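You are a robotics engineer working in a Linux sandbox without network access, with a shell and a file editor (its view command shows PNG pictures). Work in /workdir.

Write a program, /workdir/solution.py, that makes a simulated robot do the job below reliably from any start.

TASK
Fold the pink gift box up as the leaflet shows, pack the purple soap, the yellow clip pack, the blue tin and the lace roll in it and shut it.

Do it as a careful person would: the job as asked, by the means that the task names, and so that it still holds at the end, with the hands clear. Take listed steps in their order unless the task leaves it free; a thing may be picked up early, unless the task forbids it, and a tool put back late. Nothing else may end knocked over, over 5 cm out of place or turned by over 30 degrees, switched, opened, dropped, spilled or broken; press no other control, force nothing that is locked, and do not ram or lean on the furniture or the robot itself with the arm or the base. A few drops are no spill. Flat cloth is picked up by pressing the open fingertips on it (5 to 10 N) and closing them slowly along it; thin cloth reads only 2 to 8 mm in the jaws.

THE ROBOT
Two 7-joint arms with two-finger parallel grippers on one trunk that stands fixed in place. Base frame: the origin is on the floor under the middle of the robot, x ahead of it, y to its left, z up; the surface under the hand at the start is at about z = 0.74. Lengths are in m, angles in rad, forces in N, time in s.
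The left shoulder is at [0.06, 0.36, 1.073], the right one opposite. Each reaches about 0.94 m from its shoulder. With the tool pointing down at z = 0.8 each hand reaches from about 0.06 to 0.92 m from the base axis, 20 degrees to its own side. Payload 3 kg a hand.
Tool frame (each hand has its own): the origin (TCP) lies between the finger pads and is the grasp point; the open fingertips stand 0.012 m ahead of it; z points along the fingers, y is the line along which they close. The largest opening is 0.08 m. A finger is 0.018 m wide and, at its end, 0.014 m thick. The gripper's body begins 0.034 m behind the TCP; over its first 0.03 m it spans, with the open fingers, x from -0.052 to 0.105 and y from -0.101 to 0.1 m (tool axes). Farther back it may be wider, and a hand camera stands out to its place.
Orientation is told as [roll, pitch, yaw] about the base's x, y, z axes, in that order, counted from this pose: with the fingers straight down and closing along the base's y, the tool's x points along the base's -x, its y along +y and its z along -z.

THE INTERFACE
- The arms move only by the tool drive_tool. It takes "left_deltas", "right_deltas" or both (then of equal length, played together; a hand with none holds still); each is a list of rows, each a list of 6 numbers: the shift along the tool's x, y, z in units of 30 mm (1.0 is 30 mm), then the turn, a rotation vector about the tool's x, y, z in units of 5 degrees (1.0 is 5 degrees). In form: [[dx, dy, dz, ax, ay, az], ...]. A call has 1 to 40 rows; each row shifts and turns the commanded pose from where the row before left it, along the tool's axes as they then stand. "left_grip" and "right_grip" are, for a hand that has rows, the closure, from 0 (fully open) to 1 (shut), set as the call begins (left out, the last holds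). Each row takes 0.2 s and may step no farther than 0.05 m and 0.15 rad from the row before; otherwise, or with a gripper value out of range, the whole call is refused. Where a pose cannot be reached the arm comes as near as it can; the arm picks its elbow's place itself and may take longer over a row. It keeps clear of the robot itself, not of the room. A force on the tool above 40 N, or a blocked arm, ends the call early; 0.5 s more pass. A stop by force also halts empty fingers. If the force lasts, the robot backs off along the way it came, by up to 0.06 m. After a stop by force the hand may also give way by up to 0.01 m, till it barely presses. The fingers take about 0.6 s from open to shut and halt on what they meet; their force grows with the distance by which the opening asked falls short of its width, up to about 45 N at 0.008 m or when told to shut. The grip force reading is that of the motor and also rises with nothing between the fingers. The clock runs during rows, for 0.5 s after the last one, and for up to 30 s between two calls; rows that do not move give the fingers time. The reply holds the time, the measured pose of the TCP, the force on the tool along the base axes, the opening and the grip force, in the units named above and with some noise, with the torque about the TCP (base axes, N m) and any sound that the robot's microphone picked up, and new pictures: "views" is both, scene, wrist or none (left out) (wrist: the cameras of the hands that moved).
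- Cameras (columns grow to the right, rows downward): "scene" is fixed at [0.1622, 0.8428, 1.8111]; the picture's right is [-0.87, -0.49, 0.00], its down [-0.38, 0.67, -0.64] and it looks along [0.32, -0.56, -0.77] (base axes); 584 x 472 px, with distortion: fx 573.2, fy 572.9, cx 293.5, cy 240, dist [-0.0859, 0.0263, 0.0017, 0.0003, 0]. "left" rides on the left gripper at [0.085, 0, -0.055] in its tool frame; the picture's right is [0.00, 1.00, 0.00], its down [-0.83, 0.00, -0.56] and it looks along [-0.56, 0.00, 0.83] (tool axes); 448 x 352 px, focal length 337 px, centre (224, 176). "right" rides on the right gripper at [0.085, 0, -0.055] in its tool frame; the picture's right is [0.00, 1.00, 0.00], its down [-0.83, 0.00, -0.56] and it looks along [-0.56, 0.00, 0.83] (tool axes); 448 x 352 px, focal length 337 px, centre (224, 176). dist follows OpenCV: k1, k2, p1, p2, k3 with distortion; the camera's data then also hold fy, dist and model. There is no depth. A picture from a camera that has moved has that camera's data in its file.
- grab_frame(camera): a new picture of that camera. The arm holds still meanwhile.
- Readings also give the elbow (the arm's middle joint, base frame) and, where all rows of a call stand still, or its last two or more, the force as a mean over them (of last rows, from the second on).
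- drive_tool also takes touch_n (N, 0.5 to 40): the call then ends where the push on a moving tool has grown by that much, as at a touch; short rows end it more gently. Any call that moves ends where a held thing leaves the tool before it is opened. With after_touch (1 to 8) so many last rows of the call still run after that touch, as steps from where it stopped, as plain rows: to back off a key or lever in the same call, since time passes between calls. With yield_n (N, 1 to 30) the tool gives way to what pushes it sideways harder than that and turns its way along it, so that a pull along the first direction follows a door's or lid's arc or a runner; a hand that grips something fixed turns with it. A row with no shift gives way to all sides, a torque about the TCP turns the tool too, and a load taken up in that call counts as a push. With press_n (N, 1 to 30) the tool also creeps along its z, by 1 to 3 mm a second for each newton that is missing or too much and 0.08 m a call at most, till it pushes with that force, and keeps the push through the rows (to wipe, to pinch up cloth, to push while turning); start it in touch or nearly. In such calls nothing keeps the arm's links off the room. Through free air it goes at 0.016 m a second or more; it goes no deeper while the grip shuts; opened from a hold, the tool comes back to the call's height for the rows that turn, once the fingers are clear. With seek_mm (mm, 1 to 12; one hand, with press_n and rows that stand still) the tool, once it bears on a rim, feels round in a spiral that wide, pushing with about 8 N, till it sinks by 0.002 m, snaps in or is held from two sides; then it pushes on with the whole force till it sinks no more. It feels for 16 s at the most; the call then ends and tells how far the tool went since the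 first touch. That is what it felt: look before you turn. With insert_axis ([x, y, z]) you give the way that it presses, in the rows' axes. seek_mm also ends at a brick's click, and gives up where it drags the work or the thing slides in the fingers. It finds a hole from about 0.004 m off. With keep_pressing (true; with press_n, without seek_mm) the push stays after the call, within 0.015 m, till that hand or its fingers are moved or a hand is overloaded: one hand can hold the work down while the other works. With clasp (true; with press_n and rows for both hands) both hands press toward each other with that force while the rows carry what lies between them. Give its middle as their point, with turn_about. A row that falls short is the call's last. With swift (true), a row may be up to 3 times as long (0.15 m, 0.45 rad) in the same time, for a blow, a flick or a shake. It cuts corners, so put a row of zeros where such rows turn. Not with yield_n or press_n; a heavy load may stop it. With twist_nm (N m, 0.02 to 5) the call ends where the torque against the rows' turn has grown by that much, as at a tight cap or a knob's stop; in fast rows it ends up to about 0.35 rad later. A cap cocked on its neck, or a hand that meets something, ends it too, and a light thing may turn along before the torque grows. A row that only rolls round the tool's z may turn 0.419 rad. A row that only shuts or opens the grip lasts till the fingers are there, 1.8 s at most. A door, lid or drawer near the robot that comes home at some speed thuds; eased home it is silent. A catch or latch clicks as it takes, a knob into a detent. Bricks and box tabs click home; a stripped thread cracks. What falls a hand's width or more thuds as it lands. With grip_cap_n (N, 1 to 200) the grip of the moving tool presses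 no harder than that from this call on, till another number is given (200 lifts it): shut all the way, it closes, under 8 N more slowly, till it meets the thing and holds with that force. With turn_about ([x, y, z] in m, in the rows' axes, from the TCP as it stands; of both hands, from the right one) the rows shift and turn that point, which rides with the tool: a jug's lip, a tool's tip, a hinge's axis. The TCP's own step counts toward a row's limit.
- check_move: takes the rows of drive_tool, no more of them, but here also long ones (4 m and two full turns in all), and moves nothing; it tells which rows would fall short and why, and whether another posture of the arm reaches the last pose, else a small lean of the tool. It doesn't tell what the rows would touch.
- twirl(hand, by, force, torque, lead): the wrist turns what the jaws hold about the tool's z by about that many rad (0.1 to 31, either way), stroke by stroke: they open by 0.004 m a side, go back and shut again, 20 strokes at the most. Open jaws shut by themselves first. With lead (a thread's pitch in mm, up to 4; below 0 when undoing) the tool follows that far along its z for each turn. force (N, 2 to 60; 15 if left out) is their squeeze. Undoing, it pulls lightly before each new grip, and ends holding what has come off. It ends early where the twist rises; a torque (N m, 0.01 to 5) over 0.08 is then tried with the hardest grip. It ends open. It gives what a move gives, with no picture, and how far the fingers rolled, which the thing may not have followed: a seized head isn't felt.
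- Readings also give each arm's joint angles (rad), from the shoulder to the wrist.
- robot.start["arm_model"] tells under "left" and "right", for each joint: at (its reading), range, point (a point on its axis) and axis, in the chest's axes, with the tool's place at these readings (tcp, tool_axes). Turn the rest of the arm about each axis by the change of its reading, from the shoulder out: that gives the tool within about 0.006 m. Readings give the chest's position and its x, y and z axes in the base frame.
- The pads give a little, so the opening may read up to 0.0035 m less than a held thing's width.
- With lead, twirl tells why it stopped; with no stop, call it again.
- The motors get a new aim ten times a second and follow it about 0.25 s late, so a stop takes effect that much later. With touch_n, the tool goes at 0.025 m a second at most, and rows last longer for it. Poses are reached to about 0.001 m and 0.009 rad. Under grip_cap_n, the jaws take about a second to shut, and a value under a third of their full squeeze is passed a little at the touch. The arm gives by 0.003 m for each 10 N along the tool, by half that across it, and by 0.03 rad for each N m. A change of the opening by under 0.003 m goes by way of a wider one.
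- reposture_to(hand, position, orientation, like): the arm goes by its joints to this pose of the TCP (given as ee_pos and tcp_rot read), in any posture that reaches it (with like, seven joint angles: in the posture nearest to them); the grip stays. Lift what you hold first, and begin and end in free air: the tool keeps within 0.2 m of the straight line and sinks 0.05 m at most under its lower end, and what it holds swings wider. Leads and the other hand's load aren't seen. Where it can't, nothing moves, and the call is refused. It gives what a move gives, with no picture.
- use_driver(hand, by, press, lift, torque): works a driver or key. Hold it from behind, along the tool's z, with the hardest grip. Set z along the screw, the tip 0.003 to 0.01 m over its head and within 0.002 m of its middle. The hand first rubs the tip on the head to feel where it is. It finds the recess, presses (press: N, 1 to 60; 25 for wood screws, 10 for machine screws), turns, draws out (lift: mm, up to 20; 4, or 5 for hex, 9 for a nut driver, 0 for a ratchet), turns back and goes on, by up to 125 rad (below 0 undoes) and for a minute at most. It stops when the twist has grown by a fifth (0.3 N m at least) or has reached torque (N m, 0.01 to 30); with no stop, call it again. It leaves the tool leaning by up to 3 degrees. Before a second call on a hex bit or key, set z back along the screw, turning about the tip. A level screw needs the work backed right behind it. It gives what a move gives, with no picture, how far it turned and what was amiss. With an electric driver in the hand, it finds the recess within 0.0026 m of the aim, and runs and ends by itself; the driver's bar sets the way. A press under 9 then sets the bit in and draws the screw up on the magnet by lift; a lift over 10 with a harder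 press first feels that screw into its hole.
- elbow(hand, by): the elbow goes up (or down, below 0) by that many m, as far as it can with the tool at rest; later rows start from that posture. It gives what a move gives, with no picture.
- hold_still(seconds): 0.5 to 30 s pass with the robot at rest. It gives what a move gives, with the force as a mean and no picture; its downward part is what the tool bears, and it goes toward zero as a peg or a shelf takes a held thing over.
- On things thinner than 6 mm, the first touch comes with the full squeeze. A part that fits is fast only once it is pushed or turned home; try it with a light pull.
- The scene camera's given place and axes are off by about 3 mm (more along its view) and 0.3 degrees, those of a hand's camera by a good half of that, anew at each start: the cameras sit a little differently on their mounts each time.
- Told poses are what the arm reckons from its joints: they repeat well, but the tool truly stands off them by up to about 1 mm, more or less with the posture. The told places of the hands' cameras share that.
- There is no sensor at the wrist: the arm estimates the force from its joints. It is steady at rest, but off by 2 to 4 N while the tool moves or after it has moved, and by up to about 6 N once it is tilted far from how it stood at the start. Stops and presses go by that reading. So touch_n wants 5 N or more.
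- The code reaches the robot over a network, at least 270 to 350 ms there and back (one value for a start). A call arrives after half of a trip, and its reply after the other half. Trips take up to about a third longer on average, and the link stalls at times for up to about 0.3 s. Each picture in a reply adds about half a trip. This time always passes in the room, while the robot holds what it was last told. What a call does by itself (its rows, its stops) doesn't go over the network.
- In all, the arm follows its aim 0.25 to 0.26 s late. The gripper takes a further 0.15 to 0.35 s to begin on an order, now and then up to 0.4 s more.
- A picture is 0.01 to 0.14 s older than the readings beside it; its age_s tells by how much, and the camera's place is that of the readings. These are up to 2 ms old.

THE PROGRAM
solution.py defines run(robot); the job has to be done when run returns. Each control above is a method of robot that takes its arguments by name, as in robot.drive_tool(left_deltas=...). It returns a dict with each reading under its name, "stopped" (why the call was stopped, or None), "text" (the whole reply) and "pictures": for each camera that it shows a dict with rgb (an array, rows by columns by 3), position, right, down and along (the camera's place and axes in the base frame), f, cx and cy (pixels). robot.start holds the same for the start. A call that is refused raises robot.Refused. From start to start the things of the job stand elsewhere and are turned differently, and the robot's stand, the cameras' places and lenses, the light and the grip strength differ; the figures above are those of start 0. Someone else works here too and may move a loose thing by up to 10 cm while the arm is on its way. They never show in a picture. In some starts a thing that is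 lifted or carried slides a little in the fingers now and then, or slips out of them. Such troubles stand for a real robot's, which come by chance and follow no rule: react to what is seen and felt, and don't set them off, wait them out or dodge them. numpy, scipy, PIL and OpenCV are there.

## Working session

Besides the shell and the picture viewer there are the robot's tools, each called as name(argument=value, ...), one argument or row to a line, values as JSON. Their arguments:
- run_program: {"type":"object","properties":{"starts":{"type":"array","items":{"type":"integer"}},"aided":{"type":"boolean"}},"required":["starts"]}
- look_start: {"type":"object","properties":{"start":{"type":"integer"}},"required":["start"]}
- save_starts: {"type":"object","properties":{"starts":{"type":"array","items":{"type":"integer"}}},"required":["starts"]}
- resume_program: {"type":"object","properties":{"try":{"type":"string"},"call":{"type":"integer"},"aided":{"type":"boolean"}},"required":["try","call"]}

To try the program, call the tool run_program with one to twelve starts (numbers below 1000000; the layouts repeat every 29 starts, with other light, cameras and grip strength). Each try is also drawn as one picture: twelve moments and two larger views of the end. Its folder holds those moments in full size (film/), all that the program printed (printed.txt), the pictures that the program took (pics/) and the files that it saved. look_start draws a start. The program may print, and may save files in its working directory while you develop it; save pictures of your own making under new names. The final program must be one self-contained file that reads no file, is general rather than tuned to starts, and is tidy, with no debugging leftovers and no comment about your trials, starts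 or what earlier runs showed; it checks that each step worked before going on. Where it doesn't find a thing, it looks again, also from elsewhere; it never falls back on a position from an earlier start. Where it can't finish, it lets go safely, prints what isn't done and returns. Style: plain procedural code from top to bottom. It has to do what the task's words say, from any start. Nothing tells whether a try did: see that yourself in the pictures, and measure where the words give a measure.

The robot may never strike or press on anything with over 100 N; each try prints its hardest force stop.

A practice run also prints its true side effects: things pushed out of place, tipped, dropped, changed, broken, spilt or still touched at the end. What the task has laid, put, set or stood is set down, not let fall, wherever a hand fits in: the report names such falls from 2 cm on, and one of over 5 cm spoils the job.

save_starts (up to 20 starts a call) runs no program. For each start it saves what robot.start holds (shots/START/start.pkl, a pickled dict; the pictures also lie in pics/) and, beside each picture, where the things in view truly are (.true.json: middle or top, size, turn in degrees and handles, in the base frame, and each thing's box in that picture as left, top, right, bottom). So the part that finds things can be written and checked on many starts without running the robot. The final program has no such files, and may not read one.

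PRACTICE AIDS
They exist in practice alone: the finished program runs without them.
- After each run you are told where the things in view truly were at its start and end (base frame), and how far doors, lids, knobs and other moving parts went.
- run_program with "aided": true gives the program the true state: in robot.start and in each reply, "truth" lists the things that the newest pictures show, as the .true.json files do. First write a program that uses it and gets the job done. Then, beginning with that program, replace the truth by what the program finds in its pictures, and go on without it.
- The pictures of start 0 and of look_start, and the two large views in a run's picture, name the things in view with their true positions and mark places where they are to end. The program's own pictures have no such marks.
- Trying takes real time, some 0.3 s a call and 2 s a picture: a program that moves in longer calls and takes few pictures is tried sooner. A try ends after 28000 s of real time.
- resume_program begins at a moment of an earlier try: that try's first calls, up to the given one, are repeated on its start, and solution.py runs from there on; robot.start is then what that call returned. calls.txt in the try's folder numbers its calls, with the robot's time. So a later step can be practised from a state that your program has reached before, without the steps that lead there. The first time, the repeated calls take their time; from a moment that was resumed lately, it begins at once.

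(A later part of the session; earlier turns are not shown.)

```bash
cd /workdir && cat src/p3.py
```

```text
# ---------------------------------------------------------------- looking

def footprint():
    """Points round the outside of the box as it is folded now, in the box frame."""
    frames = panel_frames((0, 0, 0), state.angles)
    corners = np.vstack([apply(pose, outline(name, CARD / 2))[:, :2] for name, pose in frames.items()])
    hull = cv2.convexHull(corners.astype(np.float32))[:, 0]
    return np.vstack([np.linspace(a, b, int(np.linalg.norm(b - a) / 30) + 1, endpoint=False)
                      for a, b in zip(hull, np.roll(hull, -1, 0))])


def box_middle():
    rim = footprint()
    return apply(box_frame(), (*(rim.min(0) + rim.max(0)) / 2, 0))[:2]


def photograph(poses):
    """Pictures from these poses or, if the arms can't get there, from where they have stopped."""
    wide = {hand: 80 for hand in HANDS}
    for _ in range(2):
        try:
            travel(poses, rest=2, pictures=True, openings=wide)
            if not any(map(wound_up, HANDS)):
                return new_views()
            zero_drift()
            break
        except Trouble as trouble:
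            print("on the way to a look:", trouble)
            let_go()
            zero_drift()
    set_openings(wide, pictures=True)
    return new_views()


def facing_poses(x, y, height=220):
    """Both hands over the table, their cameras looking at (x, y) from either side."""
    x = np.clip(x, 400, 620)
    return {hand: tip(x, y + s * 170, TABLE_Z + height, -90 * s) for hand, s in SIDE_OF.items()}


def locate(views, choices=()):
    """Find the box and the angles of its creased panels in these pictures; False if they don't fit."""
    fit(views, reaches=(10, 6))
    if mismatch(views) > 0.015:
        search(views, state.place[2] + np.arange(-24, 25, 4))
        fit(views, reaches=(10, 6))
    scan(views, choices)
    fit(views, state.creased)
    for turns in (np.arange(-24, 25, 4), np.arange(-180, 180, 6)):
        if mismatch(views) > 0.025:
            search(views, state.place[2] + turns)
            fit(views, reaches=(10, 6))
            scan(views, choices)
            for name in state.creased:
                scan(views, [{name: angle} for angle in range(0, 121, 12)])
            fit(views, state.creased)
    return mismatch(views) < 0.04


def look(choices=()):
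    """Measure the box from above with both hands' cameras."""
    for height in (220, 300, 380, 240):
        middle = box_middle()
        found = locate(photograph(facing_poses(*middle, height)), choices)
        if found and np.linalg.norm(box_middle() - middle) < 50:
            return
    raise Unfinished("the box could not be made out")


def survey():
    """Find the table's edge, the board and the flat box, and learn how the cameras sit."""
    for x, y in ((540, 0), (480, -60), (600, 60), (540, 0)):
        views = photograph({"left": tip(x, 480 + y, 1140, -90), "right": tip(x, -300 + y / 2, 1090, 90, 12)})
        state.edge = find_table_edge(views)
        search(views, range(-180, 180, 5))
        fit(views)
        if mismatch(views) > 0.05 or not map_obstacles(views):
            continue
        x, y = box_middle()
        views += photograph(facing_poses(x, y))
        views += photograph({hand: tip(np.clip(x - 60, 370, 540), y + s * 150, TABLE_Z + 250)
                             for hand, s in SIDE_OF.items()})
        fit(views, calibrate=True)
        if max(mismatch([view]) for view in views[2:]) < 0.02:
            return
        state.mount = {hand: np.zeros(6) for hand in HANDS}
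    raise Unfinished("the flat box or the goods were not found")


# ---------------------------------------------------------------- where to work on the box

FEEL_DEPTH = 2.5


def go(paths, hold=0, feel=False, force=None, unless=bool, **options):
    """One move of a step: poses of the box frame for each hand, and the seconds to stay after it.

    With feel, the hand ends the move FEEL_DEPTH below a surface, and its later heights count from there.
    With force, it ends the move against something and is set to push so; its next move keeps that push.
    The move is left out if unless() is true when its turn comes.
    """
    paths = {hand: way if isinstance(way, list) else [way] for hand, way in paths.items()}
    return SimpleNamespace(paths=paths, hold=hold, feel=feel, force=force, unless=unless, options=options)


def excess(values):
    """By how much the greatest of each row of values is over 0."""
    return np.maximum(values, 0).max(-1)


def room_at(points):
    cells = (points[..., 1::-1] - MAP_CORNER[::-1]) / MAP_CELL
    return sample(state.room, np.clip(cells, 0, np.array(state.room.shape[::-1]) - 1))


def box_trouble(boxes, margin=0):
    """How badly the box would lie in these frames: near the board or the leaflet, or off the table."""
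    points = footprint() @ np.swapaxes(boxes[:, :2, :2], 1, 2) + boxes[:, None, :2, 3]
    return (2 * excess(state.margin + margin - room_at(points)) + 2 * excess(points[..., 0] - state.edge - TABLE_DEPTH)
            + excess(200 - points[..., 0]) + np.maximum(0, state.edge + 60 - boxes[:, 0, 3]))


def unit(vectors):
    return vectors / np.linalg.norm(vectors, axis=-1, keepdims=True)


def arm_shape(hand, poses):
    """An arm with its elbow up: its reach, the wrist's bend, and spheres (middle, radius) round wrist and forearm."""
    axis = poses[..., :3, 2]
    flange = poses[..., :3, 3] - 210 * axis
    arm = flange - shoulder(hand)
    outward = unit(arm - (arm * axis).sum(-1, keepdims=True) * axis)
    wrist, right = flange - 88 * outward, np.cross(axis, outward)
    arm = wrist - shoulder(hand)
    reach, ahead = np.linalg.norm(arm, axis=-1), unit(arm * (1, 1, 0))
    forearm = 12 + np.degrees(np.arcsin(-arm[..., 2] / reach) + np.arccos(np.clip((reach + 47500 / reach) / 786, -1, 1)))
    back = sin(forearm)[..., None] * (0, 0, 1) - cos(forearm)[..., None] * ahead
    bend = np.degrees(np.arctan2(-axis[..., 2], (axis * ahead).sum(-1))) - forearm
    spheres = [(flange - 40 * axis, 48), (flange + 40 * axis, 48), (wrist, 55), (wrist + 85 * right, 47),
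               (wrist + 70 * right + 90 * back, 45), (wrist + 15 * right + 190 * back, 58)]
    return SimpleNamespace(reach=reach, bend=bend, spheres=spheres)


def hand_trouble(hand, poses):
    """How badly a hand would do in each row of poses: out of reach, or near what it must not touch."""
    tips, wrist = fingertip(poses), poses[..., :3, 3] - 210 * poses[..., :3, 2]
    arm = arm_shape(hand, poses)
    twist = np.abs(heading(hand, poses) - easy_heading(hand, poses))
    ends = np.array([(0, 103, -34), (0, -103, -34), (107, 0, -52), (0, 0, 12)], float)
    ends = ends @ np.swapaxes(poses[..., :3, :3], -1, -2) + poses[..., None, :3, 3]
    beyond = (ends[..., 0] - 0.3 * (ends[..., 2] - TABLE_Z)).max(-1) - state.edge - TABLE_DEPTH
    height = tips[..., 2] - TABLE_Z
    return (excess(arm.reach - 675) + 0.02 * arm.reach.max(-1) - 12 + excess(260 - arm.reach) + excess(300 - wrist[..., 0])
            + 4 * excess(-25 - arm.bend) + 2 * excess(twist - 140) + 2 * excess(beyond)
            + 2 * excess((40 - room_at(tips)) * (height < 35)))


def arms_gap(poses):
    """The gap between the arms at each pair of poses."""
    left, right = (arm_shape(hand, poses[hand]).spheres for hand in HANDS)
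    return np.min([np.linalg.norm(a - b, axis=-1) - size - more for a, size in left for b, more in right], 0)


def arms_trouble(poses):
    """How near each wrist comes to the other arm, seen from above, in each row of pairs of poses."""
    wrists = {hand: (pose[..., :3, 3] - 230 * pose[..., :3, 2])[..., :2] for hand, pose in poses.items()}
    trouble = 0
    for hand, other in (HANDS, HANDS[::-1]):
        arm, wrist = wrists[other] - shoulder(other)[:2], wrists[hand] - shoulder(other)[:2]
        part = (arm * wrist).sum(-1) / (arm * arm).sum(-1)
        aside = SIDE_OF[hand] * (arm[..., 0] * wrist[..., 1] - arm[..., 1] * wrist[..., 0]) / np.linalg.norm(arm, axis=-1)
        trouble = trouble + excess((175 - aside) * (part < 0.92))
    return trouble


def snapshots(moves):
    """The hands' poses at moments through a step, one for every few centimetres that a hand goes."""
    shots, now = [], {}
    for one in moves:
        for index in range(max(len(way) for way in one.paths.values())):
            now = dict(now, **{hand: way[index] for hand, way in one.paths.items() if index < len(way)})
            if not shots or max(np.abs((now[hand] - shots[-1][hand])[:3] * (100, 100, 100, 1)).max() for hand in now) > 35:
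                shots.append(now)
        if one.hold or one.force is not None:
            shots.append(now)
    return shots


def step_trouble(moves, boxes):
    """How badly these moves would go with the box in each of these frames."""
    shots = snapshots(moves)
    poses = {hand: boxes[:, None] @ np.array([shot[hand] for shot in shots]) for hand in shots[0]}
    total = sum(hand_trouble(hand, poses[hand]) for hand in poses)
    return total + arms_trouble(poses) if len(poses) == 2 else total


def rehearse(moves, place):
    """Whether the robot says that it could make these moves with the box at that place."""
    box = on_table(place)
    stages = [{hand: box @ shot[hand] if hand in shot else parked(hand) for hand in HANDS} for shot in snapshots(moves)]
    return can_follow(stages_to(stages[0])[1:] + stages[1:])


def troubles_at(places, ways, failures=()):
    """How badly each way of doing a step would go at each place; failures (way, place) count against."""
    table = np.array([step_trouble(moves, on_table(places)) for moves in ways])
    for number, place in failures:
        table[number] += 14 * (np.abs(places - place) < (30, 30, 15)).all(1)
    return table


def workable(ways, troubles, place, limit):
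    """The number of the best way that is under this limit of trouble and passes its rehearsal, or None."""
    return next((k for k in np.argsort(troubles) if troubles[k] < limit and rehearse(ways[k], place)), None)


def best_place(steps, failures):
    """The place that suits the first of these steps, and as far as can be the others too."""
    places = np.stack(np.meshgrid(state.edge + np.arange(60, 340, 12), np.arange(-40, 380, 20),
                                  np.arange(-130, -40, 10), indexing="ij"), -1).reshape(-1, 3)
    lying = box_trouble(on_table(places), 8)
    places, lying = places[lying < lying.min() + 25], lying[lying < lying.min() + 25]
    table = troubles_at(places, steps[0], failures)
    troubles = [table.min(0)] + [troubles_at(places, ways).min(0) for ways in steps[1:]]
    later = np.minimum(np.max(troubles, 0), 40) + 0.3 * np.minimum(np.mean(troubles, 0), 40)
    costs = 2 * (lying + troubles[0]) + later + 0.05 * np.abs(places[:, 2] + 90)
    first = places[costs.argmin()]
    for _ in range(10):
        best = costs.argmin()
        if workable(steps[0], table[:, best], places[best], troubles[0][best] + 10) is not None:
            return places[best]
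        costs += 1000 * (np.abs(places - places[best]) < (20, 30, 15)).all(1)
    return first


def side_grip(s, v, z, yaw=90, out=0):
    """The pose for pinching a raised side as it stands."""
    lean = turned_about((s * 91.5, 0, CARD / 2), (0, s * (90 - state.angles[NAME_OF[s] + " side"]), 0))
    return lean @ tip(s * (91.5 + out), v, z, yaw)


def carry_to(target):
    """Pinch a raised side, slide the box to an open spot, turn it there and slide it to the target."""
    rim = footprint()
    centre = (rim.min(0) + rim.max(0)) / 2
    start, end = (np.array([*apply(on_table(place), (*centre, 0))[:2], place[2]]) for place in (state.place, target))
    spots = [(x, y) for x in state.edge + np.arange(90, 340, 30) for y in np.arange(0, 460, 30)]
    routes, swing = [], wrap(end[2] - start[2])
    for turn in (swing, swing - 360 * np.sign(swing)):
        for spot in spots + [start[:2], end[:2]]:
            corners = [start, (*spot, start[2]), (*spot, start[2] + turn), (*end[:2], start[2] + turn)]
            routes.append(np.vstack([np.linspace(a, b, 12) for a, b in zip(corners, corners[1:])]))
    routes = np.array(routes)
    boxes = on_table(routes) @ frame((*-centre, 0))
    lying = box_trouble(boxes.reshape(-1, 4, 4)).reshape(boxes.shape[:2])
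    costs = 2 * lying.max(1) + lying.mean(1) + 0.02 * np.linalg.norm(np.diff(routes, axis=1), axis=2).sum(1)
    grips = [(hand, s, yaw) for hand in HANDS for s in NAME_OF if state.angles[NAME_OF[s] + " side"] > 55
             for yaw in ((90, 270) if state.angles["back wall"] < 15 else (90,))]
    if not grips:
        return
    costs = np.array([costs + 2 * hand_trouble(hand, boxes @ side_grip(s, 0, 28, yaw)) for hand, s, yaw in grips])
    which, route = np.unravel_index(costs.argmin(), costs.shape)
    hand, s, yaw = grips[which]
    grip = side_grip(s, 0, 28, yaw)
    perform([go({hand: side_grip(s, 0, 90, yaw)}, openings={hand: 40}), go({hand: grip}, step=20),
             go({hand: grip}, openings={hand: 0}, rest=4)], spots=routes[route])
    way = [box @ frame((0, 0, 1.5)) @ grip for box in boxes[route, [0, 11, *range(13, 24), 35]]]
    way = [pose for k, pose in enumerate(way) if k == 0 or not np.allclose(pose, way[k - 1])]
    try:
        drive({hand: way + [boxes[route, -1] @ grip]}, step=16, rest=1)
    finally:
        held = state.aim[hand] @ np.linalg.inv(grip)
        state.place = np.array([*held[:2, 3], np.degrees(np.arctan2(held[1, 0], held[0, 0]))])
    perform([go({hand: grip}, openings={hand: 30}, rest=2), go({hand: side_grip(s, 0, 80, yaw)}, step=20)], hover=False)


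def parked(hand, *spots):
    """A pose that faces the box, out of the way of the other hand's work on it and at these spots."""
    s = SIDE_OF[hand]
    y = s * (360 + max(s * spot[1] for spot in (box_middle(), *spots)))
    return tip(450, np.clip(y, -480, 640), TABLE_Z + 260, -90 * s, -12)


def perform(moves, hover=True, spots=()):
    """Play a step's moves; after the first, which only hovers, see that the box is still in its place."""
    if hover:
        zero_drift()
        first, moves = moves[0], moves[1:]
        poses = {hand: box_frame() @ first.paths[hand][0] if hand in first.paths else parked(hand, *spots)
                 for hand in HANDS}
        travel(poses, rest=2, pictures=True, **first.options)
        views, place = new_views(), state.place
        wrong = mismatch(views, sliver=15)
        fit(views, reaches=(8, 4), give=0.5)
        shift, state.place = np.linalg.norm((state.place - place) * (1, 1, 2)), place
        if shift > 4 + state.doubts or wrong > 0.035 * (1 + state.doubts):
            state.doubts += 1
            raise Trouble("the box is not where it was")
        state.doubts = 0
    level, push = {hand: np.zeros(3) for hand in HANDS}, {}
    for one in moves:
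        if one.unless():
            continue
        shifts = {hand: frame(level[hand] + push.pop(hand, 0)) for hand in one.paths}
        move({hand: [shifts[hand] @ pose for pose in way] for hand, way in one.paths.items()}, **one.options)
        for hand in one.paths:
            if one.feel:
                level[hand][2] = np.clip((tool_pose(hand) - state.aim[hand])[2, 3] - FEEL_DEPTH, -1, 1.5)
            if one.force is not None:
                push[hand] = bear(hand, one.force)
        if one.hold:
            wait(one.hold)


def choose_way(steps, failures=(), carrying=True):
    """The number of the way to do the first of these steps; the box is moved first if it lies badly for that."""
    ways = steps[0]
    troubles = troubles_at(state.place[None], ways, failures)[:, 0]
    number = workable(ways, troubles, state.place, 15 - box_trouble(box_frame()[None])[0])
    if number is None and carrying and max(state.angles["left side"], state.angles["right side"]) > 55:
        place = best_place(steps, failures)
        if np.abs(wrap(place[2] - state.place[2])) > 4 or np.linalg.norm(place[:2] - state.place[:2]) > 8:
            carry_to(place)
            look()
            troubles = troubles_at(state.place[None], ways, failures)[:, 0]
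    if number is None:
        number = workable(ways, troubles, state.place, 80)
    return troubles.argmin() if number is None else number


def attempt(name, steps, carrying=True):
    """Choose a way to do the first of these steps and play it; False if that broke off."""
    earlier = state.tried.setdefault(name, [])
    try:
        number = choose_way(steps, earlier, carrying)
        earlier.append((number, state.place))
        perform(steps[0][number])
        return True
    except Trouble as trouble:
        print(f"{name}: {trouble}")
        let_go()
        return False
```

```bash
cd /workdir && cat src/p4.py && cat src/p9.py && cat src/dbg.py
```

```text
# ---------------------------------------------------------------- the folds

FRONT_PARTS = ("front wall", "wall top", "inner wall")


def both_ways(fold, *arguments):
    """A two-handed step with either hand as the worker."""
    return [fold(worker, holder, *arguments) for worker, holder in (HANDS, HANDS[::-1])]


def panel_edge(panels, finger, length, most, seconds):
    """The free edge of flat panels, `length` from their crease, that is to be held at the angle `most`.

    finger(x, z) is the pose whose pushing edge is x from the crease and z over the table.
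    """
    inward = (fingertip(finger(0, 0)) - fingertip(finger(length, 0))) / length
    return SimpleNamespace(panels=panels, finger=finger, length=length, inward=inward, most=most, seconds=seconds)


def first_stroke(worker, edge, most, seconds):
    """Feel how high the card lies, then lift its edge by friction, which leaves it standing a little."""
    def raised_already():
        return sum(state.angles[panel] for panel in edge.panels) > 12

    finger, length = edge.finger, edge.length
    moves = [go({worker: [finger(length - 22, 20), finger(length - 22, CARD + 4)]}, step=20),
             go({worker: finger(length - 22, CARD - FEEL_DEPTH)}, step=1.5, rest=1, feel=True),
             go({worker: [finger(length - 22, 8), finger(length + 4, 8)]}, step=10),
             go({worker: [finger(length + 4, 0.8), finger(length - 6, 0.8)]}, step=1.5, rest=2, force=14 * edge.inward),
             go({worker: [finger(length * cos(a) - 6, 0.8 + length * sin(a)) for a in range(0, most + 1, 3)]}, hold=seconds)]
    for one in moves:
        one.unless = raised_already
    return moves


def edge_lift(worker, edge):
    """Get in under a flat panel's edge and push the panel over."""
    finger, length, most = edge.finger, edge.length, edge.most
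    arm = length - 9

    def lean(angle):
        return np.interp(angle, (60, 110), (0, 25))

    def behind(angle):
        out = arm + np.interp(angle, (152, 176), (0, 14))
        off = 1.5 + 18 * max(0, -sin(angle + lean(angle)))
        return finger(out * cos(angle) + off * sin(angle), 1.5 + out * sin(angle) - off * cos(angle), lean(angle))

    rising = [finger((length - 1.5) * cos(a), max(2, length * sin(a) - 11), lean(a)) for a in range(15, 91, 5)]
    away = 34 if most < 140 else 12
    return [
        *first_stroke(worker, edge, 33, 2),
        go({worker: [finger(length + 4, length / 2), finger(length + 6, 7), finger(length + 6, 4), finger(length + 5, 2)]},
           step=8),
        go({worker: rising + [behind(a) for a in [*range(95, most, 5), most]]}, hold=edge.seconds),
        go({worker: [behind(a) for a in range(most - 10, 95, -10)]
            + [finger(12, arm + 2, 18), finger(away, arm + 6, 15), finger(away, 75, 15)]})]


def hold_and_lift(worker, holder, press, width, edge):
    """Crease a flat panel while the other hand, this far open, holds the card down at the pose `press`."""
    return [go({holder: lifted(press, 72), worker: edge.finger(edge.length + 16, 75)},
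               openings={holder: width, worker: NEARLY_SHUT}),
            go({holder: lifted(press, 7)}, step=20),
            go({holder: lifted(press, -8)}, step=2, rest=2, force=(0, 0, -27) - 5 * edge.inward),
            *edge_lift(worker, edge),
            go({holder: [press, lifted(press, 72)]})]


def side_edge(s, part, crease, v, *fold):
    def finger(x, z, lean=0):
        return mirrored(tip(crease + x, v, z, 180, -lean, at=(-9, 0)), s)

    return panel_edge([f"{NAME_OF[s]} {part}"], finger, *fold)


def side_ways(s, both_flat):
    """The holder stands in line with the push or, if the other side is flat too, across it at one end."""
    stands = [(tip(-52, v, CARD, 0, -20, at=(9, 0)), NEARLY_SHUT, v) for v in (0, -40, 40)]
    stands += [(tip(-58, e * 35, CARD, 180 + 90 * e, -25, at=(9, 0)), 72, -e * 40) for e in (-1, 1)] * both_flat
    return [way for press, width, v in stands
            for way in both_ways(hold_and_lift, mirrored(press, s), width, side_edge(s, "side", 91.5, v, 49.5, 138, 6))]


def wing_ways(s):
    """The wings get only a light crease: their spring against the sides is what keeps the lid shut."""
    press = mirrored(tip(-52, 192, CARD, 0, -20, at=(9, 0)), s)
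    return both_ways(hold_and_lift, press, NEARLY_SHUT, side_edge(s, "wing", 87.5, 192, 40.7, 100, 1))


def fold_ear(worker, holder, s, e):
    """Pinch the tip of the back (e = 1) or front (e = -1) ear and swing it in about its crease."""
    arm = 47 if e > 0 else 49

    def ear(angle, z=27, out=0):
        pose = tip(91.5 + out - arm * sin(angle), e * (63 + arm * cos(angle)), z, 180 - e * (90 - angle))
        return mirrored(pose, s)

    def wall(z):
        return tip(-s * (91.5 + 0.176 * (z - 1.5)), -e * (40 + 0.2 * (z - 27)), z, 90, -22 * e, -10 * s)

    return [go({holder: wall(90), worker: ear(0, 90, 4)}, openings={holder: 40, worker: 40}),
            go({holder: wall(27), worker: ear(0, 27, 4)}, step=20),
            go({holder: wall(27), worker: ear(0)}, openings={holder: 0, worker: 0}, rest=4),
            go({worker: [ear(a) for a in np.linspace(0, 152, 23)[1:]]}, hold=7),
            go({worker: [ear(a) for a in np.linspace(152, 90, 10)[1:]]}),
            go({holder: [], worker: []}, openings={holder: 32, worker: 32}, rest=3),
            go({holder: wall(90), worker: ear(90, 90)})]


def ear_ways(s, e):
    return both_ways(fold_ear, s, e)


def curl_front_wall(worker, s):
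    """Raise the flat front wall and roll its top and the inner wall over the ears, with open jaws.

    Of two creases this close, the one that gives first takes all the bending. So the finger
    bears near the inner wall's root till the wall top has been creased.
    """
    gap = 54

    def finger(v, z, u=-52):
        return mirrored(tip(u, v, z, 0, 0, -3 if z < 30 else 0, at=(0, gap / 2 + 14)), s)

    def toward(angle):
        return np.array([-cos(angle), sin(angle)])

    def bearing(front, top, inner, out):
        """The point of the inner wall's face that is `out` from its root, with the creases at these angles."""
        root = (-66.7, 1.5) + 49 * toward(front) + 6.5 * toward(front + top)
        return root + out * toward(front + top + inner) - 1.5 * toward(front + top + inner + 90)

    def raising(angle):
        front = (angle - 15) / 1.4
        v, z = bearing(front, (angle - front) / 2, (angle - front) / 2, 47 if angle < 90 else 40)
        return finger(v + np.interp(angle, (20, 50), (4, 0)), max(2, z - np.interp(angle, (25, 50, 89, 90), (24, 7, 7, 0))))

    edge = panel_edge(FRONT_PARTS, lambda x, z: finger(-122.2 - x, z, 15), 46.8, 130, 5)
    return finger(-185, 90, 15), gap, [
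        *first_stroke(worker, edge, 57, 4),
        go({worker: [finger(-160, 48, 15), finger(-180, 35, 15), finger(-180, 7), finger(-178, 2)]}, step=10),
        go({worker: [finger(-172, 2), finger(-168, 2), *map(raising, range(20, 35, 2))]}),
        go({worker: [raising(a) for a in range(35, edge.most + 1, 5)]}, hold=edge.seconds),
        go({worker: [raising(a) for a in range(120, 89, -10)] + [finger(-145, 85), finger(-145, 56)]}, step=12),
        go({worker: [finger(-112, 66), finger(-85, 73), finger(*bearing(86, 14, 14, 18))]}, step=5),
        go({worker: [finger(*bearing(86, top, min(24, 6 + top / 1.8), 18)) for top in range(20, 71, 5)]}),
        go({worker: finger(-43, 45)}, step=1.5, hold=3),
        go({worker: [finger(-34, 52), finger(-18, 52), finger(-18, 38)]}, step=4)]


def scoop_front_wall(worker, s):
    """Stand a front wall up that is curled already: one finger pushes it, the other comes down inside."""
    def jaws(v, z, roll=38):
        return mirrored(tip(-52, v, z, 0, 0, roll, at=(0, -20)), s)

    return jaws(-130, 90), 40, [
        go({worker: jaws(-130, 33)}, step=12),
        go({worker: [jaws(-97, 33), jaws(-69, 36)] + [jaws(-69, 37, roll) for roll in range(36, -1, -3)]}, step=4)]


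def roll_front_wall(worker, holder, s, start):
    """After `start` has brought the jaws astride the wall, pinch it and press the tabs home with the palm."""
    def wall(z, out=0):
        return mirrored(tip(91.5 + out, 30, z, 90, 25), s)

    def astride(z, v=-63.5, lean=0):
        return mirrored(turned_about((0, -66.7, 1.5), (lean, 0, 0)) @ tip(-52, v, z), s)

    def rock(most):
        """If the tabs jam on the base, leaning the wall outward lifts them."""
        return go({worker: [astride(14, lean=a) for a in (*range(most), *[most] * 4, *range(most, -1, -1))]},
                  rest=2, unless=lambda: tabs_home() or opening(worker) < 11.5)

    hover, gap, moves = start(worker, s)
    latch = [go({worker: astride(14, -60)}, openings={worker: 18}, step=2, rest=2, unless=tabs_home),
             go({worker: astride(14)}, openings={worker: 0}, step=2, rest=4, unless=tabs_home), rock(5), rock(9),
             go({worker: []}, grip_cap_n=7, rest=4, unless=tabs_home),
             go({worker: astride(3)}, step=1.5, rest=3, unless=tabs_home),
             go({worker: []}, rest=2, force=(0, 0, -28), hold=2, unless=tabs_home),
             go({worker: astride(3)}, openings={worker: 12}, rest=8, unless=tabs_home)]
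    recrease = [go({worker: astride(14, -54)}, openings={worker: 30}, step=3, rest=2, unless=tabs_home),
                go({worker: astride(0, -54)}, step=1.5, rest=2, unless=tabs_home),
                go({worker: []}, rest=2, force=(0, 0, -32), unless=tabs_home),
                go({worker: []}, rest=35, unless=tabs_home)]
    return [go({holder: wall(90, 4), worker: hover}, openings={holder: 40, worker: gap}),
            go({holder: wall(30, 4)}, step=20), go({holder: wall(30)}, openings={holder: 0}, rest=4), *moves,
            go({worker: astride(38, -54)}, openings={worker: 30}, step=4, rest=2),
            go({worker: astride(14, -54)}, step=4), *latch, *recrease, *latch,
            go({worker: astride(12), holder: []}, openings={worker: 30, holder: 34}, step=4, rest=2),
            go({worker: astride(80), holder: wall(90, 2)}, step=20)]


def tabs_home():
    return state.clicks >= 2


def front_wall_ways(start):
    return both_ways(roll_front_wall, 1, start) + both_ways(roll_front_wall, -1, start)


def fold_flap(worker, holder, s):
    """The flap is creased past square, so that it finds its way in behind the front wall by itself."""
    def finger(x, z, lean=0):
        return tip(s * 45, 238.4 + x, z, 270, -lean, at=(-9, 0))

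    press = tip(0, 146, CARD, 90, -25, at=(9, 0))
    return hold_and_lift(worker, holder, press, 60, panel_edge(["flap"], finger, 41.6, 180, 8))


def flap_ways():
    return [fold_flap("left", "right", -1), fold_flap("right", "left", 1)]


def raise_back_wall(worker, holder, s):
    """Pinch a wing and swing the lid, and the back wall with it, upright."""
    def wall(z):
        return mirrored(tip(-91.5, -30 - 0.7 * (z - 28), z, 90, -35), s)

    def wing(angle, z=22, out=0):
        pose = tip(87.5 + out, 187 + 0.53 * (z - 22), z, 270, -28)
        return mirrored(turned_about((0, 66.6, 1.5), (angle, 0, 0)) @ pose, s)

    return [go({holder: wall(80), worker: wing(0, 80, 12)}, openings={holder: 40, worker: 60}),
            go({holder: wall(28), worker: wing(0, 22, 12)}, step=20),
            go({holder: wall(28), worker: wing(0)}, openings={holder: 0, worker: 0}, rest=4),
            go({worker: [wing(a) for a in range(3, 91, 3)]}, hold=7),
            go({worker: [wing(a) for a in range(87, 47, -3)]}),
            go({worker: wing(48, 22, 12), holder: []}, openings={worker: 60, holder: 34}, rest=3),
            go({worker: wing(48, 80, 12), holder: wall(80)})]


def back_wall_ways():
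    return [raise_back_wall("right", "left", 1), raise_back_wall("left", "right", -1)]


def crease(panel, ways, later, expected, good):
    """Fold a panel till it is seen to rest at an angle within `good`; `later` are the next steps' ways."""
    state.creased.append(panel)
    for _ in range(TRIES):
        if attempt(panel, [ways] + later):
            state.angles[panel] = expected
        look([{panel: angle} for angle in range(0, 121, 8)])
        if good[0] <= state.angles[panel] <= good[1]:
            return
    raise Unfinished(f"the {panel} could not be folded")


def lock_front_wall():
    """Roll the front wall till its tabs click into their slots and it is seen to stay."""
    locked = dict(zip(FRONT_PARTS, (90, 82, 99)))
    shapes = [(a, b, c) for a in (0, 25, 45, 65, 90) for b in (0, 25, 50, 80) for c in (0, 25, 50, 75, 100)]
    state.creased += FRONT_PARTS
    for _ in range(TRIES):
        if state.angles["front wall"] <= 70:
            state.clicks = 0
        curled = sum(state.angles[part] for part in FRONT_PARTS) > 125
        if attempt("front wall", [front_wall_ways(scoop_front_wall if curled else curl_front_wall)]):
            state.angles.update(locked)
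        look([dict(zip(FRONT_PARTS, shape)) for shape in shapes])
        if tabs_home() and state.angles["front wall"] > 70:
            state.angles.update(locked)
            state.creased = [panel for panel in state.creased if "front" not in panel and panel not in locked]
            return
    raise Unfinished("the front wall did not lock")


def fold_box():
    first = min(NAME_OF, key=lambda s: troubles_at(state.place[None], side_ways(s, True)).min())
    sides = {NAME_OF[s] + " side": side_ways(s, s == first) for s in (first, -first)}
    ears = {f"{NAME_OF[s]} {end} ear": ear_ways(s, e) for s in NAME_OF for end, e in (("front", -1), ("back", 1))}
    wings = {NAME_OF[s] + " wing": wing_ways(s) for s in NAME_OF}
    front, flap, back = front_wall_ways(curl_front_wall), flap_ways(), back_wall_ways()
    for panel, ways in sides.items():
        crease(panel, ways, [*ears.values(), front], 81, (70, 100))
    for panel, ways in ears.items():
        crease(panel, ways, [*ears.values(), front], 88, (78, 105))
    lock_front_wall()
    for panel, ways in wings.items():
        crease(panel, ways, [*wings.values(), flap, back], 50, (38, 75))
    crease("flap", flap, [back], 102, (98, 120))
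    state.creased.append("lid")
    crease("back wall", back, [packing_ways(), shutting_ways()], 41, (30, 70))


# ---------------------------------------------------------------- the job

def begin(robot):
    state.robot, state.reply = robot, robot.start
    state.aim = {hand: tool_pose(hand) for hand in HANDS}
    state.mount = {hand: np.zeros(6) for hand in HANDS}
    state.pinching = {hand: False for hand in HANDS}
    state.place = np.array([520.0, 170.0, 0.0])
    state.angles = {name: 0.0 for name in PANELS}
    state.white, state.lying, state.expected, state.tried = {}, {}, {}, {}
    state.creased, state.packing, state.margin = [], False, 14
    state.clicks = state.doubts = 0


def run(robot):
    begin(robot)
    jobs = [("finding the box", survey), ("folding the box", fold_box), ("packing the goods", pack_goods),
            ("shutting the lid", shut_box)]
    for number, (_, job) in enumerate(jobs):
        try:
            job()
        except (Trouble, Unfinished) as trouble:
            let_go()
            print(f"Stopped: {trouble}. Not done: {', '.join(name for name, _ in jobs[number:])}.")
            return
    print("The box is folded, packed and shut.")


# ======== development only
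import pickle, os, time as _time, json as _json
np.set_printoptions(precision=1, suppress=True, linewidth=220)
CFG = _json.loads('''@CFG@''')
_D = SimpleNamespace(calls=0, T={}, new=[], done=[], log=None, n=0, t0=_time.time())
_TN = {'left wing': 'left lid wing', 'right wing': 'right lid wing', 'flap': 'lid flap'}
def _ab(n): return ''.join(w[0] for w in n.split()).upper() if n != 'flap' else 'LF'
def _note(r):
    tr = r.get('truth')
    if tr:
        tr = tr['things'] if isinstance(tr, dict) else tr
        _D.new = [t['name'] for t in tr]; _D.T.update({t['name']: t for t in tr})
def _true():
    b = _D.T.get('pink gift box') if 'pink gift box' in _D.new else None
    an = {n: _D.T['pink gift box ' + _TN.get(n, n)]['now'] for n in PANELS if 'pink gift box ' + _TN.get(n, n) in _D.new}
    return (np.array([b['centre'][0] * 1000, b['centre'][1] * 1000, b['yaw']]) if b else None), an
class _Robot:
    def __init__(s, r): s.r = r; s.Refused = r.Refused; s.start = r.start
    def __getattr__(s, name):
        def call(*a, **k):
            t0 = _time.time()
            try: r = getattr(s.r, name)(*a, **k)
            except s.Refused as e: _say('REFUSED', name, e); raise
            _D.calls += 1; _note(r)
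            if name == 'check_move': print(_D.calls, 'CHECK', f'{_time.time()-t0:.1f}s', len(k['left_deltas']), r['text'][:CFG.get('chk', 160)].replace('\n', ' / '), file=_D.log, flush=True)
            if name == 'reposture_to' and wound_up(k['hand']): _say(_D.calls, 'UNWIND', k['hand'], np.degrees(state.reply[k['hand'] + '_joint angles']).round(), np.degrees(r[k['hand'] + '_joint angles']).round(), r['stopped'], f"t={r['time']:.0f}")
            if name in ('drive_tool', 'hold_still'):
                B = np.linalg.inv(box_frame()); keep = state.reply; state.reply = r
                t = f"{_D.calls} t={r['time']:.0f}"
                for h in HANDS:
                    if h + '_deltas' in k or name == 'hold_still':
                        t += f" {h[0]}{fingertip(B @ tool_pose(h))} F{np.round(B[:3, :3] @ np.array(r[h + '_wrist_force'])).astype(int)} o{opening(h):.0f}" + ''.join(f" q{j+1}={np.degrees(r[h + '_joint angles'][j]):.0f}" for j in (2, 4) if abs(r[h + '_joint angles'][j]) > 1.9) + (f"/{r[h + '_grasp_force']:.0f}" if r[h + '_grasp_force'] > 3 else '')
                state.reply = keep
                if r['stopped']: t += ' STOP ' + str(r['stopped'])[:200]
                t += ''.join(' ' + l[:200] for l in r['text'].split('\n') if 'heard' in l or 'short' in l)
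                if name == 'drive_tool' and CFG.get('peek') and _D.step in CFG['peek'] and k.get('views') != 'wrist':
                    cam = CFG.get('cam', 'scene'); cam = [h for h in HANDS if h + '_deltas' in k][-1] if cam == 'own' else cam
                    _note(s.r.grab_frame(camera=cam)); _D.calls += 1; p, an = _true()
                    t += ' | ' + ' '.join(f'{_ab(n)}={a:.0f}' for n, a in an.items() if n in CFG.get('show', PANELS) and abs(a) > 0.6)
                    if p is not None: t += f" box{apply(B, (*p[:2], 740))[:2]} {wrap(p[2] - state.place[2]):.0f}"
                print(t, file=_D.log, flush=True)
            return r
        return call
def _say(*a):
    print(*a, file=_D.log, flush=True)
_new_views = new_views
def new_views():
    _D.n += 1
    keep = {k: v for k, v in vars(state).items() if k not in ('robot', 'room', 'tried')}
    if CFG.get('save', 1): pickle.dump(dict(state=keep, step=_D.step, calls=_D.calls), open(f'v{_D.n:03d}.pkl', 'wb'))
    _D.views = _new_views()
    return _D.views
def _report(tag):
    p, an = _true()
    t = f"{tag} v{_D.n} c{_D.calls} t={state.reply['time']:.0f} at[{state.place[0]:.0f},{state.place[1]:.0f},{state.place[2]:.0f}] mm={mismatch(_D.views):.3f}"
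    if p is not None: t += f" err[{state.place[0]-p[0]:.1f},{state.place[1]-p[1]:.1f},{wrap(state.place[2]-p[2]):.1f}]"
    for n in PANELS:
        if n == _D.step or (n in an and abs(an[n] - state.angles[n]) > 4) or (_D.step == 'front wall' and n in ('wall top', 'inner wall')) or (_D.step == 'shut' and n in ('lid', 'back wall', 'flap', 'left wing', 'right wing')):
            t += f" {_ab(n)}={state.angles[n]:.0f}/{an[n]:.0f}" if n in an else f" {_ab(n)}={state.angles[n]:.0f}"
    _say(t)
_look = look
def look(*a, **k):
    try: _look(*a, **k)
    finally:
        _report('  look'); pickle.dump(dict(state={k: v for k, v in vars(state).items() if k not in ('robot', 'tried')}, done=_D.done, calls=_D.calls, n=_D.n), open(f'ck_{_D.calls}.pkl', 'wb'))
_find = find
def find(name):
    l = _find(name); t = _D.T.get(name); sp, ins = in_box(l.place)
    _say(f"  find v{_D.n} c{_D.calls} L{l.level:.0f} " + (f"in{sp} y{wrap(2*(l.place[2]-state.place[2]))/2*(not GOODS[name].round):.0f}" if ins else f"{l.place}") + (f" err{l.place[:2] - np.array(t['centre'][:2]) * 1000}" if t else ''))
    if ins: _report('   box')
    return l
_carry_to = carry_to
def carry_to(t):
    _say('  carry', np.array(t)); _carry_to(t)
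def _step(fn, name):
    def wrapped(*a, **k):
        n = name(*a)
        if n in _D.done: return
        _D.step = n
        pickle.dump(dict(state={k: v for k, v in vars(state).items() if k not in ('robot', 'tried')}, done=_D.done, calls=_D.calls, n=_D.n), open(f'ck_{_D.calls}.pkl', 'wb'))
        if CFG.get('until') == n: raise SystemExit
        _say(f'{n} (call {_D.calls}, real {_time.time()-_D.t0:.0f})')
        out = fn(*a, **k); _D.done.append(n)
        if n == 'survey': _report(f'  edge {state.edge}')
        return out
    return wrapped
survey = _step(survey, lambda: 'survey')
crease = _step(crease, lambda p, *a: p)
lock_front_wall = _step(lock_front_wall, lambda *a: 'front wall')
if 'pack' in globals(): pack = _step(pack, lambda n, *a: n)
_pack_goods = pack_goods
def pack_goods():
    if 'purple soap' not in _D.done: _pack_goods()
if 'shut_box' in globals(): shut_box = _step(shut_box, lambda *a: 'shut')
TRIES = CFG.get('tries', TRIES)
_begin = begin
def begin(robot):
    _D.log = open('log.txt', 'w'); _D.step = ''
    _begin(_Robot(robot)); _note(robot.start)
    if CFG.get('resume'):
        c = pickle.load(open(CFG['resume'], 'rb'))
        vars(state).update(c['state']); _D.done = c['done'] + CFG.get('done', []); _D.calls = c['calls']; _D.n = c['n']
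_print = print
def print(*a, **k):
    if 'file' not in k and _D.log: _print('!!', *a, file=_D.log, flush=True)
    _print(*a, **k)
```

```bash
cd /workdir && cat src/p5.py
```

```text
# ---------------------------------------------------------------- packing

GRIP_HEIGHT = 8.0       # of the fingertips over what a good lies on
SQUEEZE = 15
TOUCH = 9


def other(hand):
    return HANDS[1 - HANDS.index(hand)]


def placed_rim(name, lying):
    return apply(on_table(lying.place), good_rim(name, lying.level + GOODS[name].size[2]))


def clash(poses, width, but, loaded=False):
    """How far the box and the goods, all but one, would come within 5 mm of a hand at these poses."""
    points = [apply(pose, EDGE_POINTS[name, CARD][0]) for name, pose in panel_frames(state.place, state.angles).items()
              if name != "base"]
    for name, lying in state.lying.items():
        rim = placed_rim(name, lying)
        points += [np.linspace(rim, corner, 9).reshape(-1, 3) for corner in rim[::len(rim) // 4]] * (name != but)
    points = np.vstack(points)
    fingers = [((-9, 9), sorted((s * width / 2, s * (width / 2 + thick))), z)
               for s in (-1, 1) for thick, z in ((14, (-5, 12)), (24, (-34, -8)))]
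    low, high = np.moveaxis(np.array(HAND_BLOCKS + fingers + [LOAD_BLOCK] * loaded), 2, 0)
    seen = [apply(np.linalg.inv(pose), points)[:, None] for pose in poses]
    return max(0, 5 + max(np.minimum(one - low, high - one).min(2).max() for one in seen))


def pose_trouble(hand, *poses):
    return hand_trouble(hand, np.array([poses]))[0]


def viewpoints(spot):
    """Hands and poses for looking straight down on a spot, the easiest first."""
    x, y = np.clip(spot[0], 330, state.edge + TABLE_DEPTH - 60), spot[1]
    options = [(hand, yaw, tip(x, y, TABLE_Z + 215, yaw, 25)) for hand in HANDS for yaw in range(0, 360, 45)]
    options.sort(key=lambda one: pose_trouble(one[0], one[2]) + 0.03 * abs(wrap(one[1] + 90 * SIDE_OF[one[0]])))
    return [(hand, pose) for hand, _, pose in options]


def inspect(spot, viewpoint=0):
    """Look straight down on a spot; the goods that lie there are noted and their names returned."""
    hand, pose = viewpoints(spot)[viewpoint]
    views = photograph({hand: pose, other(hand): parked(other(hand), spot)})
    if in_box(spot)[1] and not locate(views):
        look()
    found = {name: sight(name, view) for name in GOODS for view in views if view.hand == hand}
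    found = {name: lying for name, lying in found.items() if lying}
    state.lying.update(found)
    state.expected.update({name: lying.place[:2] for name, lying in found.items()})
    return found


def find(name):
    """Look for a good where it ought to be, then round that spot, then all over the table."""
    spot = state.expected.get(name, state.board)
    near = [spot + 110 * np.array([cos(a), sin(a)]) for a in range(0, 360, 90)]
    far = [(state.edge + x, y) for y in range(-420, 481, 180) for x in (130, 370)]
    state.lying.pop(name, None)
    for where, viewpoint in [(spot, 0), (spot, 2), (spot, 3)] + [(one, 0) for one in near + [state.place] + far]:
        if name in inspect(where, viewpoint):
            return state.lying[name]
    raise Unfinished(f"the {name} was not found lying flat")


def grip_yaws(name):
    """The tool's yaws, from the way of a good's width, at which the jaws span it as they should."""
    return (90, 270) if GOODS[name].across == GOODS[name].size[0] else (0, 180)


def grips_on(name, lying):
    yaws = range(0, 360, 30) if GOODS[name].round else grip_yaws(name)
    return [on_table(lying.place) @ tip(0, 0, lying.level + GRIP_HEIGHT, yaw) for yaw in yaws]


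def drop_pose(name, yaw):
    return tip(*GOODS[name].drop, CARD + GRIP_HEIGHT - 0.5, yaw)


def packing_ways():
    """The right hand's poses in the box, for choosing where the box is to stand."""
    return [[go({"right": lifted(drop_pose(name, 90 if GOODS[name].across < 60 else yaw), z)})
             for name in GOODS for z in (120, 0)] for yaw in (0, 180)]


def best_grip(name, lying, width):
    """The hand, its pose on the good and its yaw in the box that will give the least trouble."""
    def trouble(hand, pose):
        return pose_trouble(hand, pose, lifted(pose, 110))

    grips = [(grip, 5 * clash([grip], width, name)) for grip in grips_on(name, lying)]
    options = []
    for hand in HANDS:
        for yaw in grip_yaws(name):
            drop = box_frame() @ drop_pose(name, yaw)
            cost = trouble(hand, drop) + 20 * (yaw == 270)
            options += [(cost + tight + trouble(hand, grip) + 0.03 * abs(heading(hand, grip) - heading(hand, drop)),
                         hand, grip, yaw) for grip, tight in grips]
    return min(options, key=lambda option: option[0])[1:]


def holds(hand, name):
    return abs(opening(hand) - GOODS[name].across + 1) < 4


def lower(hand, pose):
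    """Go down to a pose, or to a touch on the way; the result is how far short the hand has stopped."""
    try:
        drive({hand: pose}, step=5, rest=1, touch_n=TOUCH)
    except Trouble:
        pass
    return state.aim[hand][2, 3] - pose[2, 3]


def carry(hand, name, end, **options):
    """Take a held good to a pose: up, across as low as is clear, and down."""
    start = state.aim[hand]
    for height in (80, 110, 150, SAFE_Z):
        way = [lifted(pose, max(0, TABLE_Z + height - fingertip(pose)[2])) for pose in (start, end)]
        if clash(poses_between(hand, *way, 12), GOODS[name].across, name, loaded=True) == 0:
            break
    drive({hand: way + [end], other(hand): []}, step=25, **options)
    if not holds(hand, name):
        raise Trouble("it has slipped")


def release(hand, name):
    set_openings({hand: GOODS[name].across + 6}, rest=4)
    state.expected[name] = state.aim[hand][:2, 3]
    state.lying.pop(name, None)
    drive({hand: lifted(state.aim[hand], 60)}, step=12)


def pick_up(name, lying):
    """Grip a good after a last look at it from close by; the result is the hand and its yaw in the box."""
    width = min(80, GOODS[name].across + (8 if lying.level == CARD else 18))
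    hand, grip, yaw = best_grip(name, lying, width)
    zero_drift()
    travel({hand: lifted(grip, 105), other(hand): parked(other(hand), lying.place)},
           rest=2, pictures=True, openings={hand: width})
    closer = next(sight(name, view) for view in new_views() if view.hand == hand)
    if closer is None or np.linalg.norm(closer.place[:2] - lying.place[:2]) > 12:
        state.doubts += 1
        if lying.level != CARD and (closer or state.doubts < 2):
            raise Trouble("it is not where it was")
        closer = lying
    state.doubts = 0
    if GOODS[name].round:
        closer.place[2] = lying.place[2]
    grip = min(grips_on(name, closer), key=lambda pose: np.abs(pose - grip)[:3, :3].sum())
    drive({hand: [lifted(grip, 60), lifted(grip, 50 if lying.level == CARD else 22)]}, step=20)
    if lower(hand, grip) > 2:
        raise Trouble("a finger came down on something")
    set_openings({hand: 0}, rest=7, grip_cap_n=SQUEEZE)
    if not holds(hand, name):
        raise Trouble("the jaws did not close on it squarely")
    return hand, yaw


def put_in(name, lying):
    """Move a good into the box. If it can't be set down there, it goes back to where it was."""
    hand, yaw = pick_up(name, lying)
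    taken_from = state.aim[hand]
    try:
        for _ in range(3):
            place = state.place
            carry(hand, name, lifted(box_frame() @ drop_pose(name, yaw), 120), rest=2, pictures=True)
            if not locate(new_views()):
                raise Trouble("the box is not where it was")
            if np.linalg.norm(state.place[:2] - place[:2]) < 15:
                break
        drop = box_frame() @ drop_pose(name, yaw)
        drive({hand: [lifted(drop, 100), lifted(drop, 58)]}, step=20)
        if lower(hand, drop) > 7 or not holds(hand, name):
            raise Trouble("it did not go in")
        release(hand, name)
    except Trouble:
        state.expected[name] = state.aim[hand][:2, 3]
        wait(1)
        if state.pinching[hand] and opening(hand) > 10:
            carry(hand, name, lifted(taken_from, 30))
            lower(hand, taken_from)
            release(hand, name)
        look()
        raise


def shove(name, spot):
    """Push a good that lies at this spot of the box toward its side, which makes room for the next."""
    slot = np.array(GOODS[name].slot)
    behind = np.array([-np.sign(slot[0]) * (GOODS[name].size[0] + NEARLY_SHUT + 28) / 2, 0])

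    def moves(hand):
        def finger(at, gap, z=CARD + GRIP_HEIGHT):
            return {hand: tip(*(at + behind * (1 + gap / abs(behind[0]))), z, 90)}
        return [go(finger(spot, 7, 130), openings={hand: NEARLY_SHUT}), go(finger(spot, 7, 32), step=20),
                go(finger(spot, 7), step=5, touch_n=TOUCH), go(finger(spot, 0), step=3), go(finger(slot, 0), step=3, rest=1),
                go(finger(slot, 6), step=3), go(finger(slot, 6, 80), step=20)]

    ways = [moves(hand) for hand in HANDS]
    perform(ways[troubles_at(state.place[None], ways).argmin()])


def stowed(name, lying):
    """Whether a good lies on the box's floor, clear of where the lid's wings and flap will come."""
    rim = apply(np.linalg.inv(box_frame()), placed_rim(name, lying))[:, :2]
    low, high = GOODS[name].zone
    return (rim >= low).all() and (rim <= high).all()


def pack(name):
    for _ in range(2 * TRIES):
        lying = find(name)
        if stowed(name, lying):
            return
        spot, inside = in_box(lying.place)
        to_go = np.array(GOODS[name].slot) - spot
        askew = 0 if GOODS[name].round else abs(wrap(2 * (lying.place[2] - state.place[2]))) / 2
        try:
            if inside and askew < 25 and 0 < to_go[0] * np.sign(GOODS[name].slot[0]) < 45 and abs(to_go[1]) < 14:
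                shove(name, spot)
            else:
                put_in(name, lying)
        except Trouble as trouble:
            print(f"{name}: {trouble}")
            let_go()
    if not in_box(find(name).place)[1]:
        raise Unfinished(f"the {name} could not be packed")


def pack_goods():
    state.packing, state.margin = True, 54
    try:
        choose_way([packing_ways(), shutting_ways()])
    except Trouble as trouble:
        print("moving the box:", trouble)
        let_go()
        look()
    for name in GOODS:
        pack(name)
    seen = inspect(state.place)
    for name in GOODS:
        if name not in seen or not in_box(seen[name].place)[1]:
            pack(name)


# ---------------------------------------------------------------- shutting the lid

HANDOVER = 51           # the lid's angle at which the hands change over to the wings


def straddle(s, lid, out, up=0):
    """Open jaws astride the lid's edge and its wing, with the lid at this angle on the upright back wall."""
    swing = turned_about((0, 66.6, 1.5), (90, 0, 0)) @ turned_about((0, 115.5, 1.5), (lid, 0, 0))
    return mirrored(swing @ frame((89 + out, 220, 21.85 - up), (0, 140, 0)) @ tip(0, 0, 0, 270, -10, at=(9, -17)), s)


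def lid_finger(s, v, z):
    return tip(s * 35, v + 9, z, 270)


def on_lid(s, lid, off=0):
    arm = np.interp(lid, (0, 90), (112, 100))
    return lid_finger(s, 66.6 - arm * sin(lid) + 1.5 * cos(lid) + off, 50.5 + arm * cos(lid) + 1.5 * sin(lid) + off)


def swing_lid(worker, holder, s):
    """Hold the front wall down and push the lid up and over till its wings are just above the sides."""
    def press(z):
        return tip(0, -64, z, 90, -40, at=(9, 0))

    back, lid = state.angles["back wall"], state.angles["back wall"] + state.angles["lid"]
    v = 66.6 + 49 * cos(back) + 125.5 * cos(lid) + 20
    first = int(np.clip(np.degrees(np.arctan2(49 * sin(back) + 124 * sin(lid), v - 86.6)), 25, 88))
    rising = [lid_finger(s, 66.6 + 174.5 * cos(a) + 1.5 * sin(a), 1.5 + 173 * sin(a) - np.interp(a, (30, 43, 90), (22, 29, 10)))
              for a in range(first, 89, 3)]
    return [go({holder: press(90), worker: lid_finger(s, v, 200)}, openings={holder: 50, worker: NEARLY_SHUT}),
            go({holder: press(58)}, step=12), go({holder: press(48)}, step=2, rest=1),
            go({worker: lid_finger(s, v, fingertip(rising[0])[2])}, step=20),
            go({worker: rising + [on_lid(s, a) for a in range(3, HANDOVER + 1, 3)]}, hold=8),
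            go({holder: press(60)}, step=3),
            go({holder: mirrored(tip(-60, -120, 110, 90, -20), s)}),
            go({holder: mirrored(tip(-200, -80, 150, 90), s)}, openings={holder: 34})]


def tuck_wings(worker, holder, s):
    """Take the lid over by its wings, one hand after the other, squeeze them in and lower it.

    The wings are squeezed till one of them lies on its finger's pad, which centres the loose box.
    """
    def approach(side):
        return [straddle(side, HANDOVER, out, up) for out, up in ((60, 30), (25, 8), (25, 0))]

    def both(*stages):
        """Each stage: the lid's angle, how far the jaws are out and up, and how far the box is drawn forward."""
        return {hand: [frame((0, -drawn, 0)) @ straddle(side, angle, out, up) for angle, out, up, drawn in stages]
                for hand, side in ((worker, s), (holder, -s))}

    squeeze = [(47, 18, 0, 3), (44, 13, 0, 4), (41, 9, 0, 5), (37, 2, 0, 6), (37, -6, 0, 7), (37, -14, 0, 9), (38, -14, 0, 16)]
    sink = [(a, np.interp(a, (53, 68), (-14, 8)), 0, 16 + (min(a, 62) - 38) / 2) for a in range(41, 72, 3)]
    return [go({holder: approach(-s)}, step=15),
            go({worker: on_lid(s, HANDOVER, 25)}, step=6),
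            go({worker: [mirrored(tip(200, 60, 200, 180), s), mirrored(tip(220, 0, 180, 90), s)]}, openings={worker: 34}),
            go({worker: approach(s)}, step=15),
            go(both(*squeeze, *sink), step=9, hold=5),
            go(both((71, 14, 12, 28)), step=4), go(both((71, 40, 50, 28)), step=12)]


def shutting_ways():
    return [swing_lid(*hands, s) + tuck_wings(*hands, s) for hands, s in ((HANDS[::-1], 1), (HANDS, -1))]


def press_lid(hand):
    def finger(z):
        return {hand: tip(0, -25, z, 90)}

    return [go(finger(150), openings={hand: NEARLY_SHUT}), go(finger(115), step=15), go(finger(50), step=3, hold=8),
            go(finger(62), step=3), go(finger(100), step=15)]


def wings_inside():
    return state.angles["back wall"] > 78 and state.angles["lid"] > 50


def shut_box():
    """Tuck the wings in and press the lid home, till it is seen to stay down with no hand on it."""
    def shape(back, lid):
        return {"back wall": back, "lid": lid, **{name + " wing": 88 if lid > 45 else 55 for name in NAME_OF.values()}}

    state.margin = 0
    shapes = [shape(back, lid) for back in (35, 50, 65, 80, 90) for lid in range(0, 91, 10)]
    for _ in range(TRIES + 1):
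        if wings_inside():
            if attempt("lid", [[press_lid(hand) for hand in HANDS]], carrying=False):
                state.angles.update(shape(89, 92))
                wait(5)
        elif attempt("wings", [shutting_ways()]):
            state.angles.update(shape(89, 66))
            state.place = state.place + (*box_frame()[:2, 1] * -35, 0)
        look(shapes)
        if state.angles["back wall"] > 84 and state.angles["back wall"] + state.angles["lid"] > 177:
            return
    raise Unfinished("the lid would not stay shut")
```

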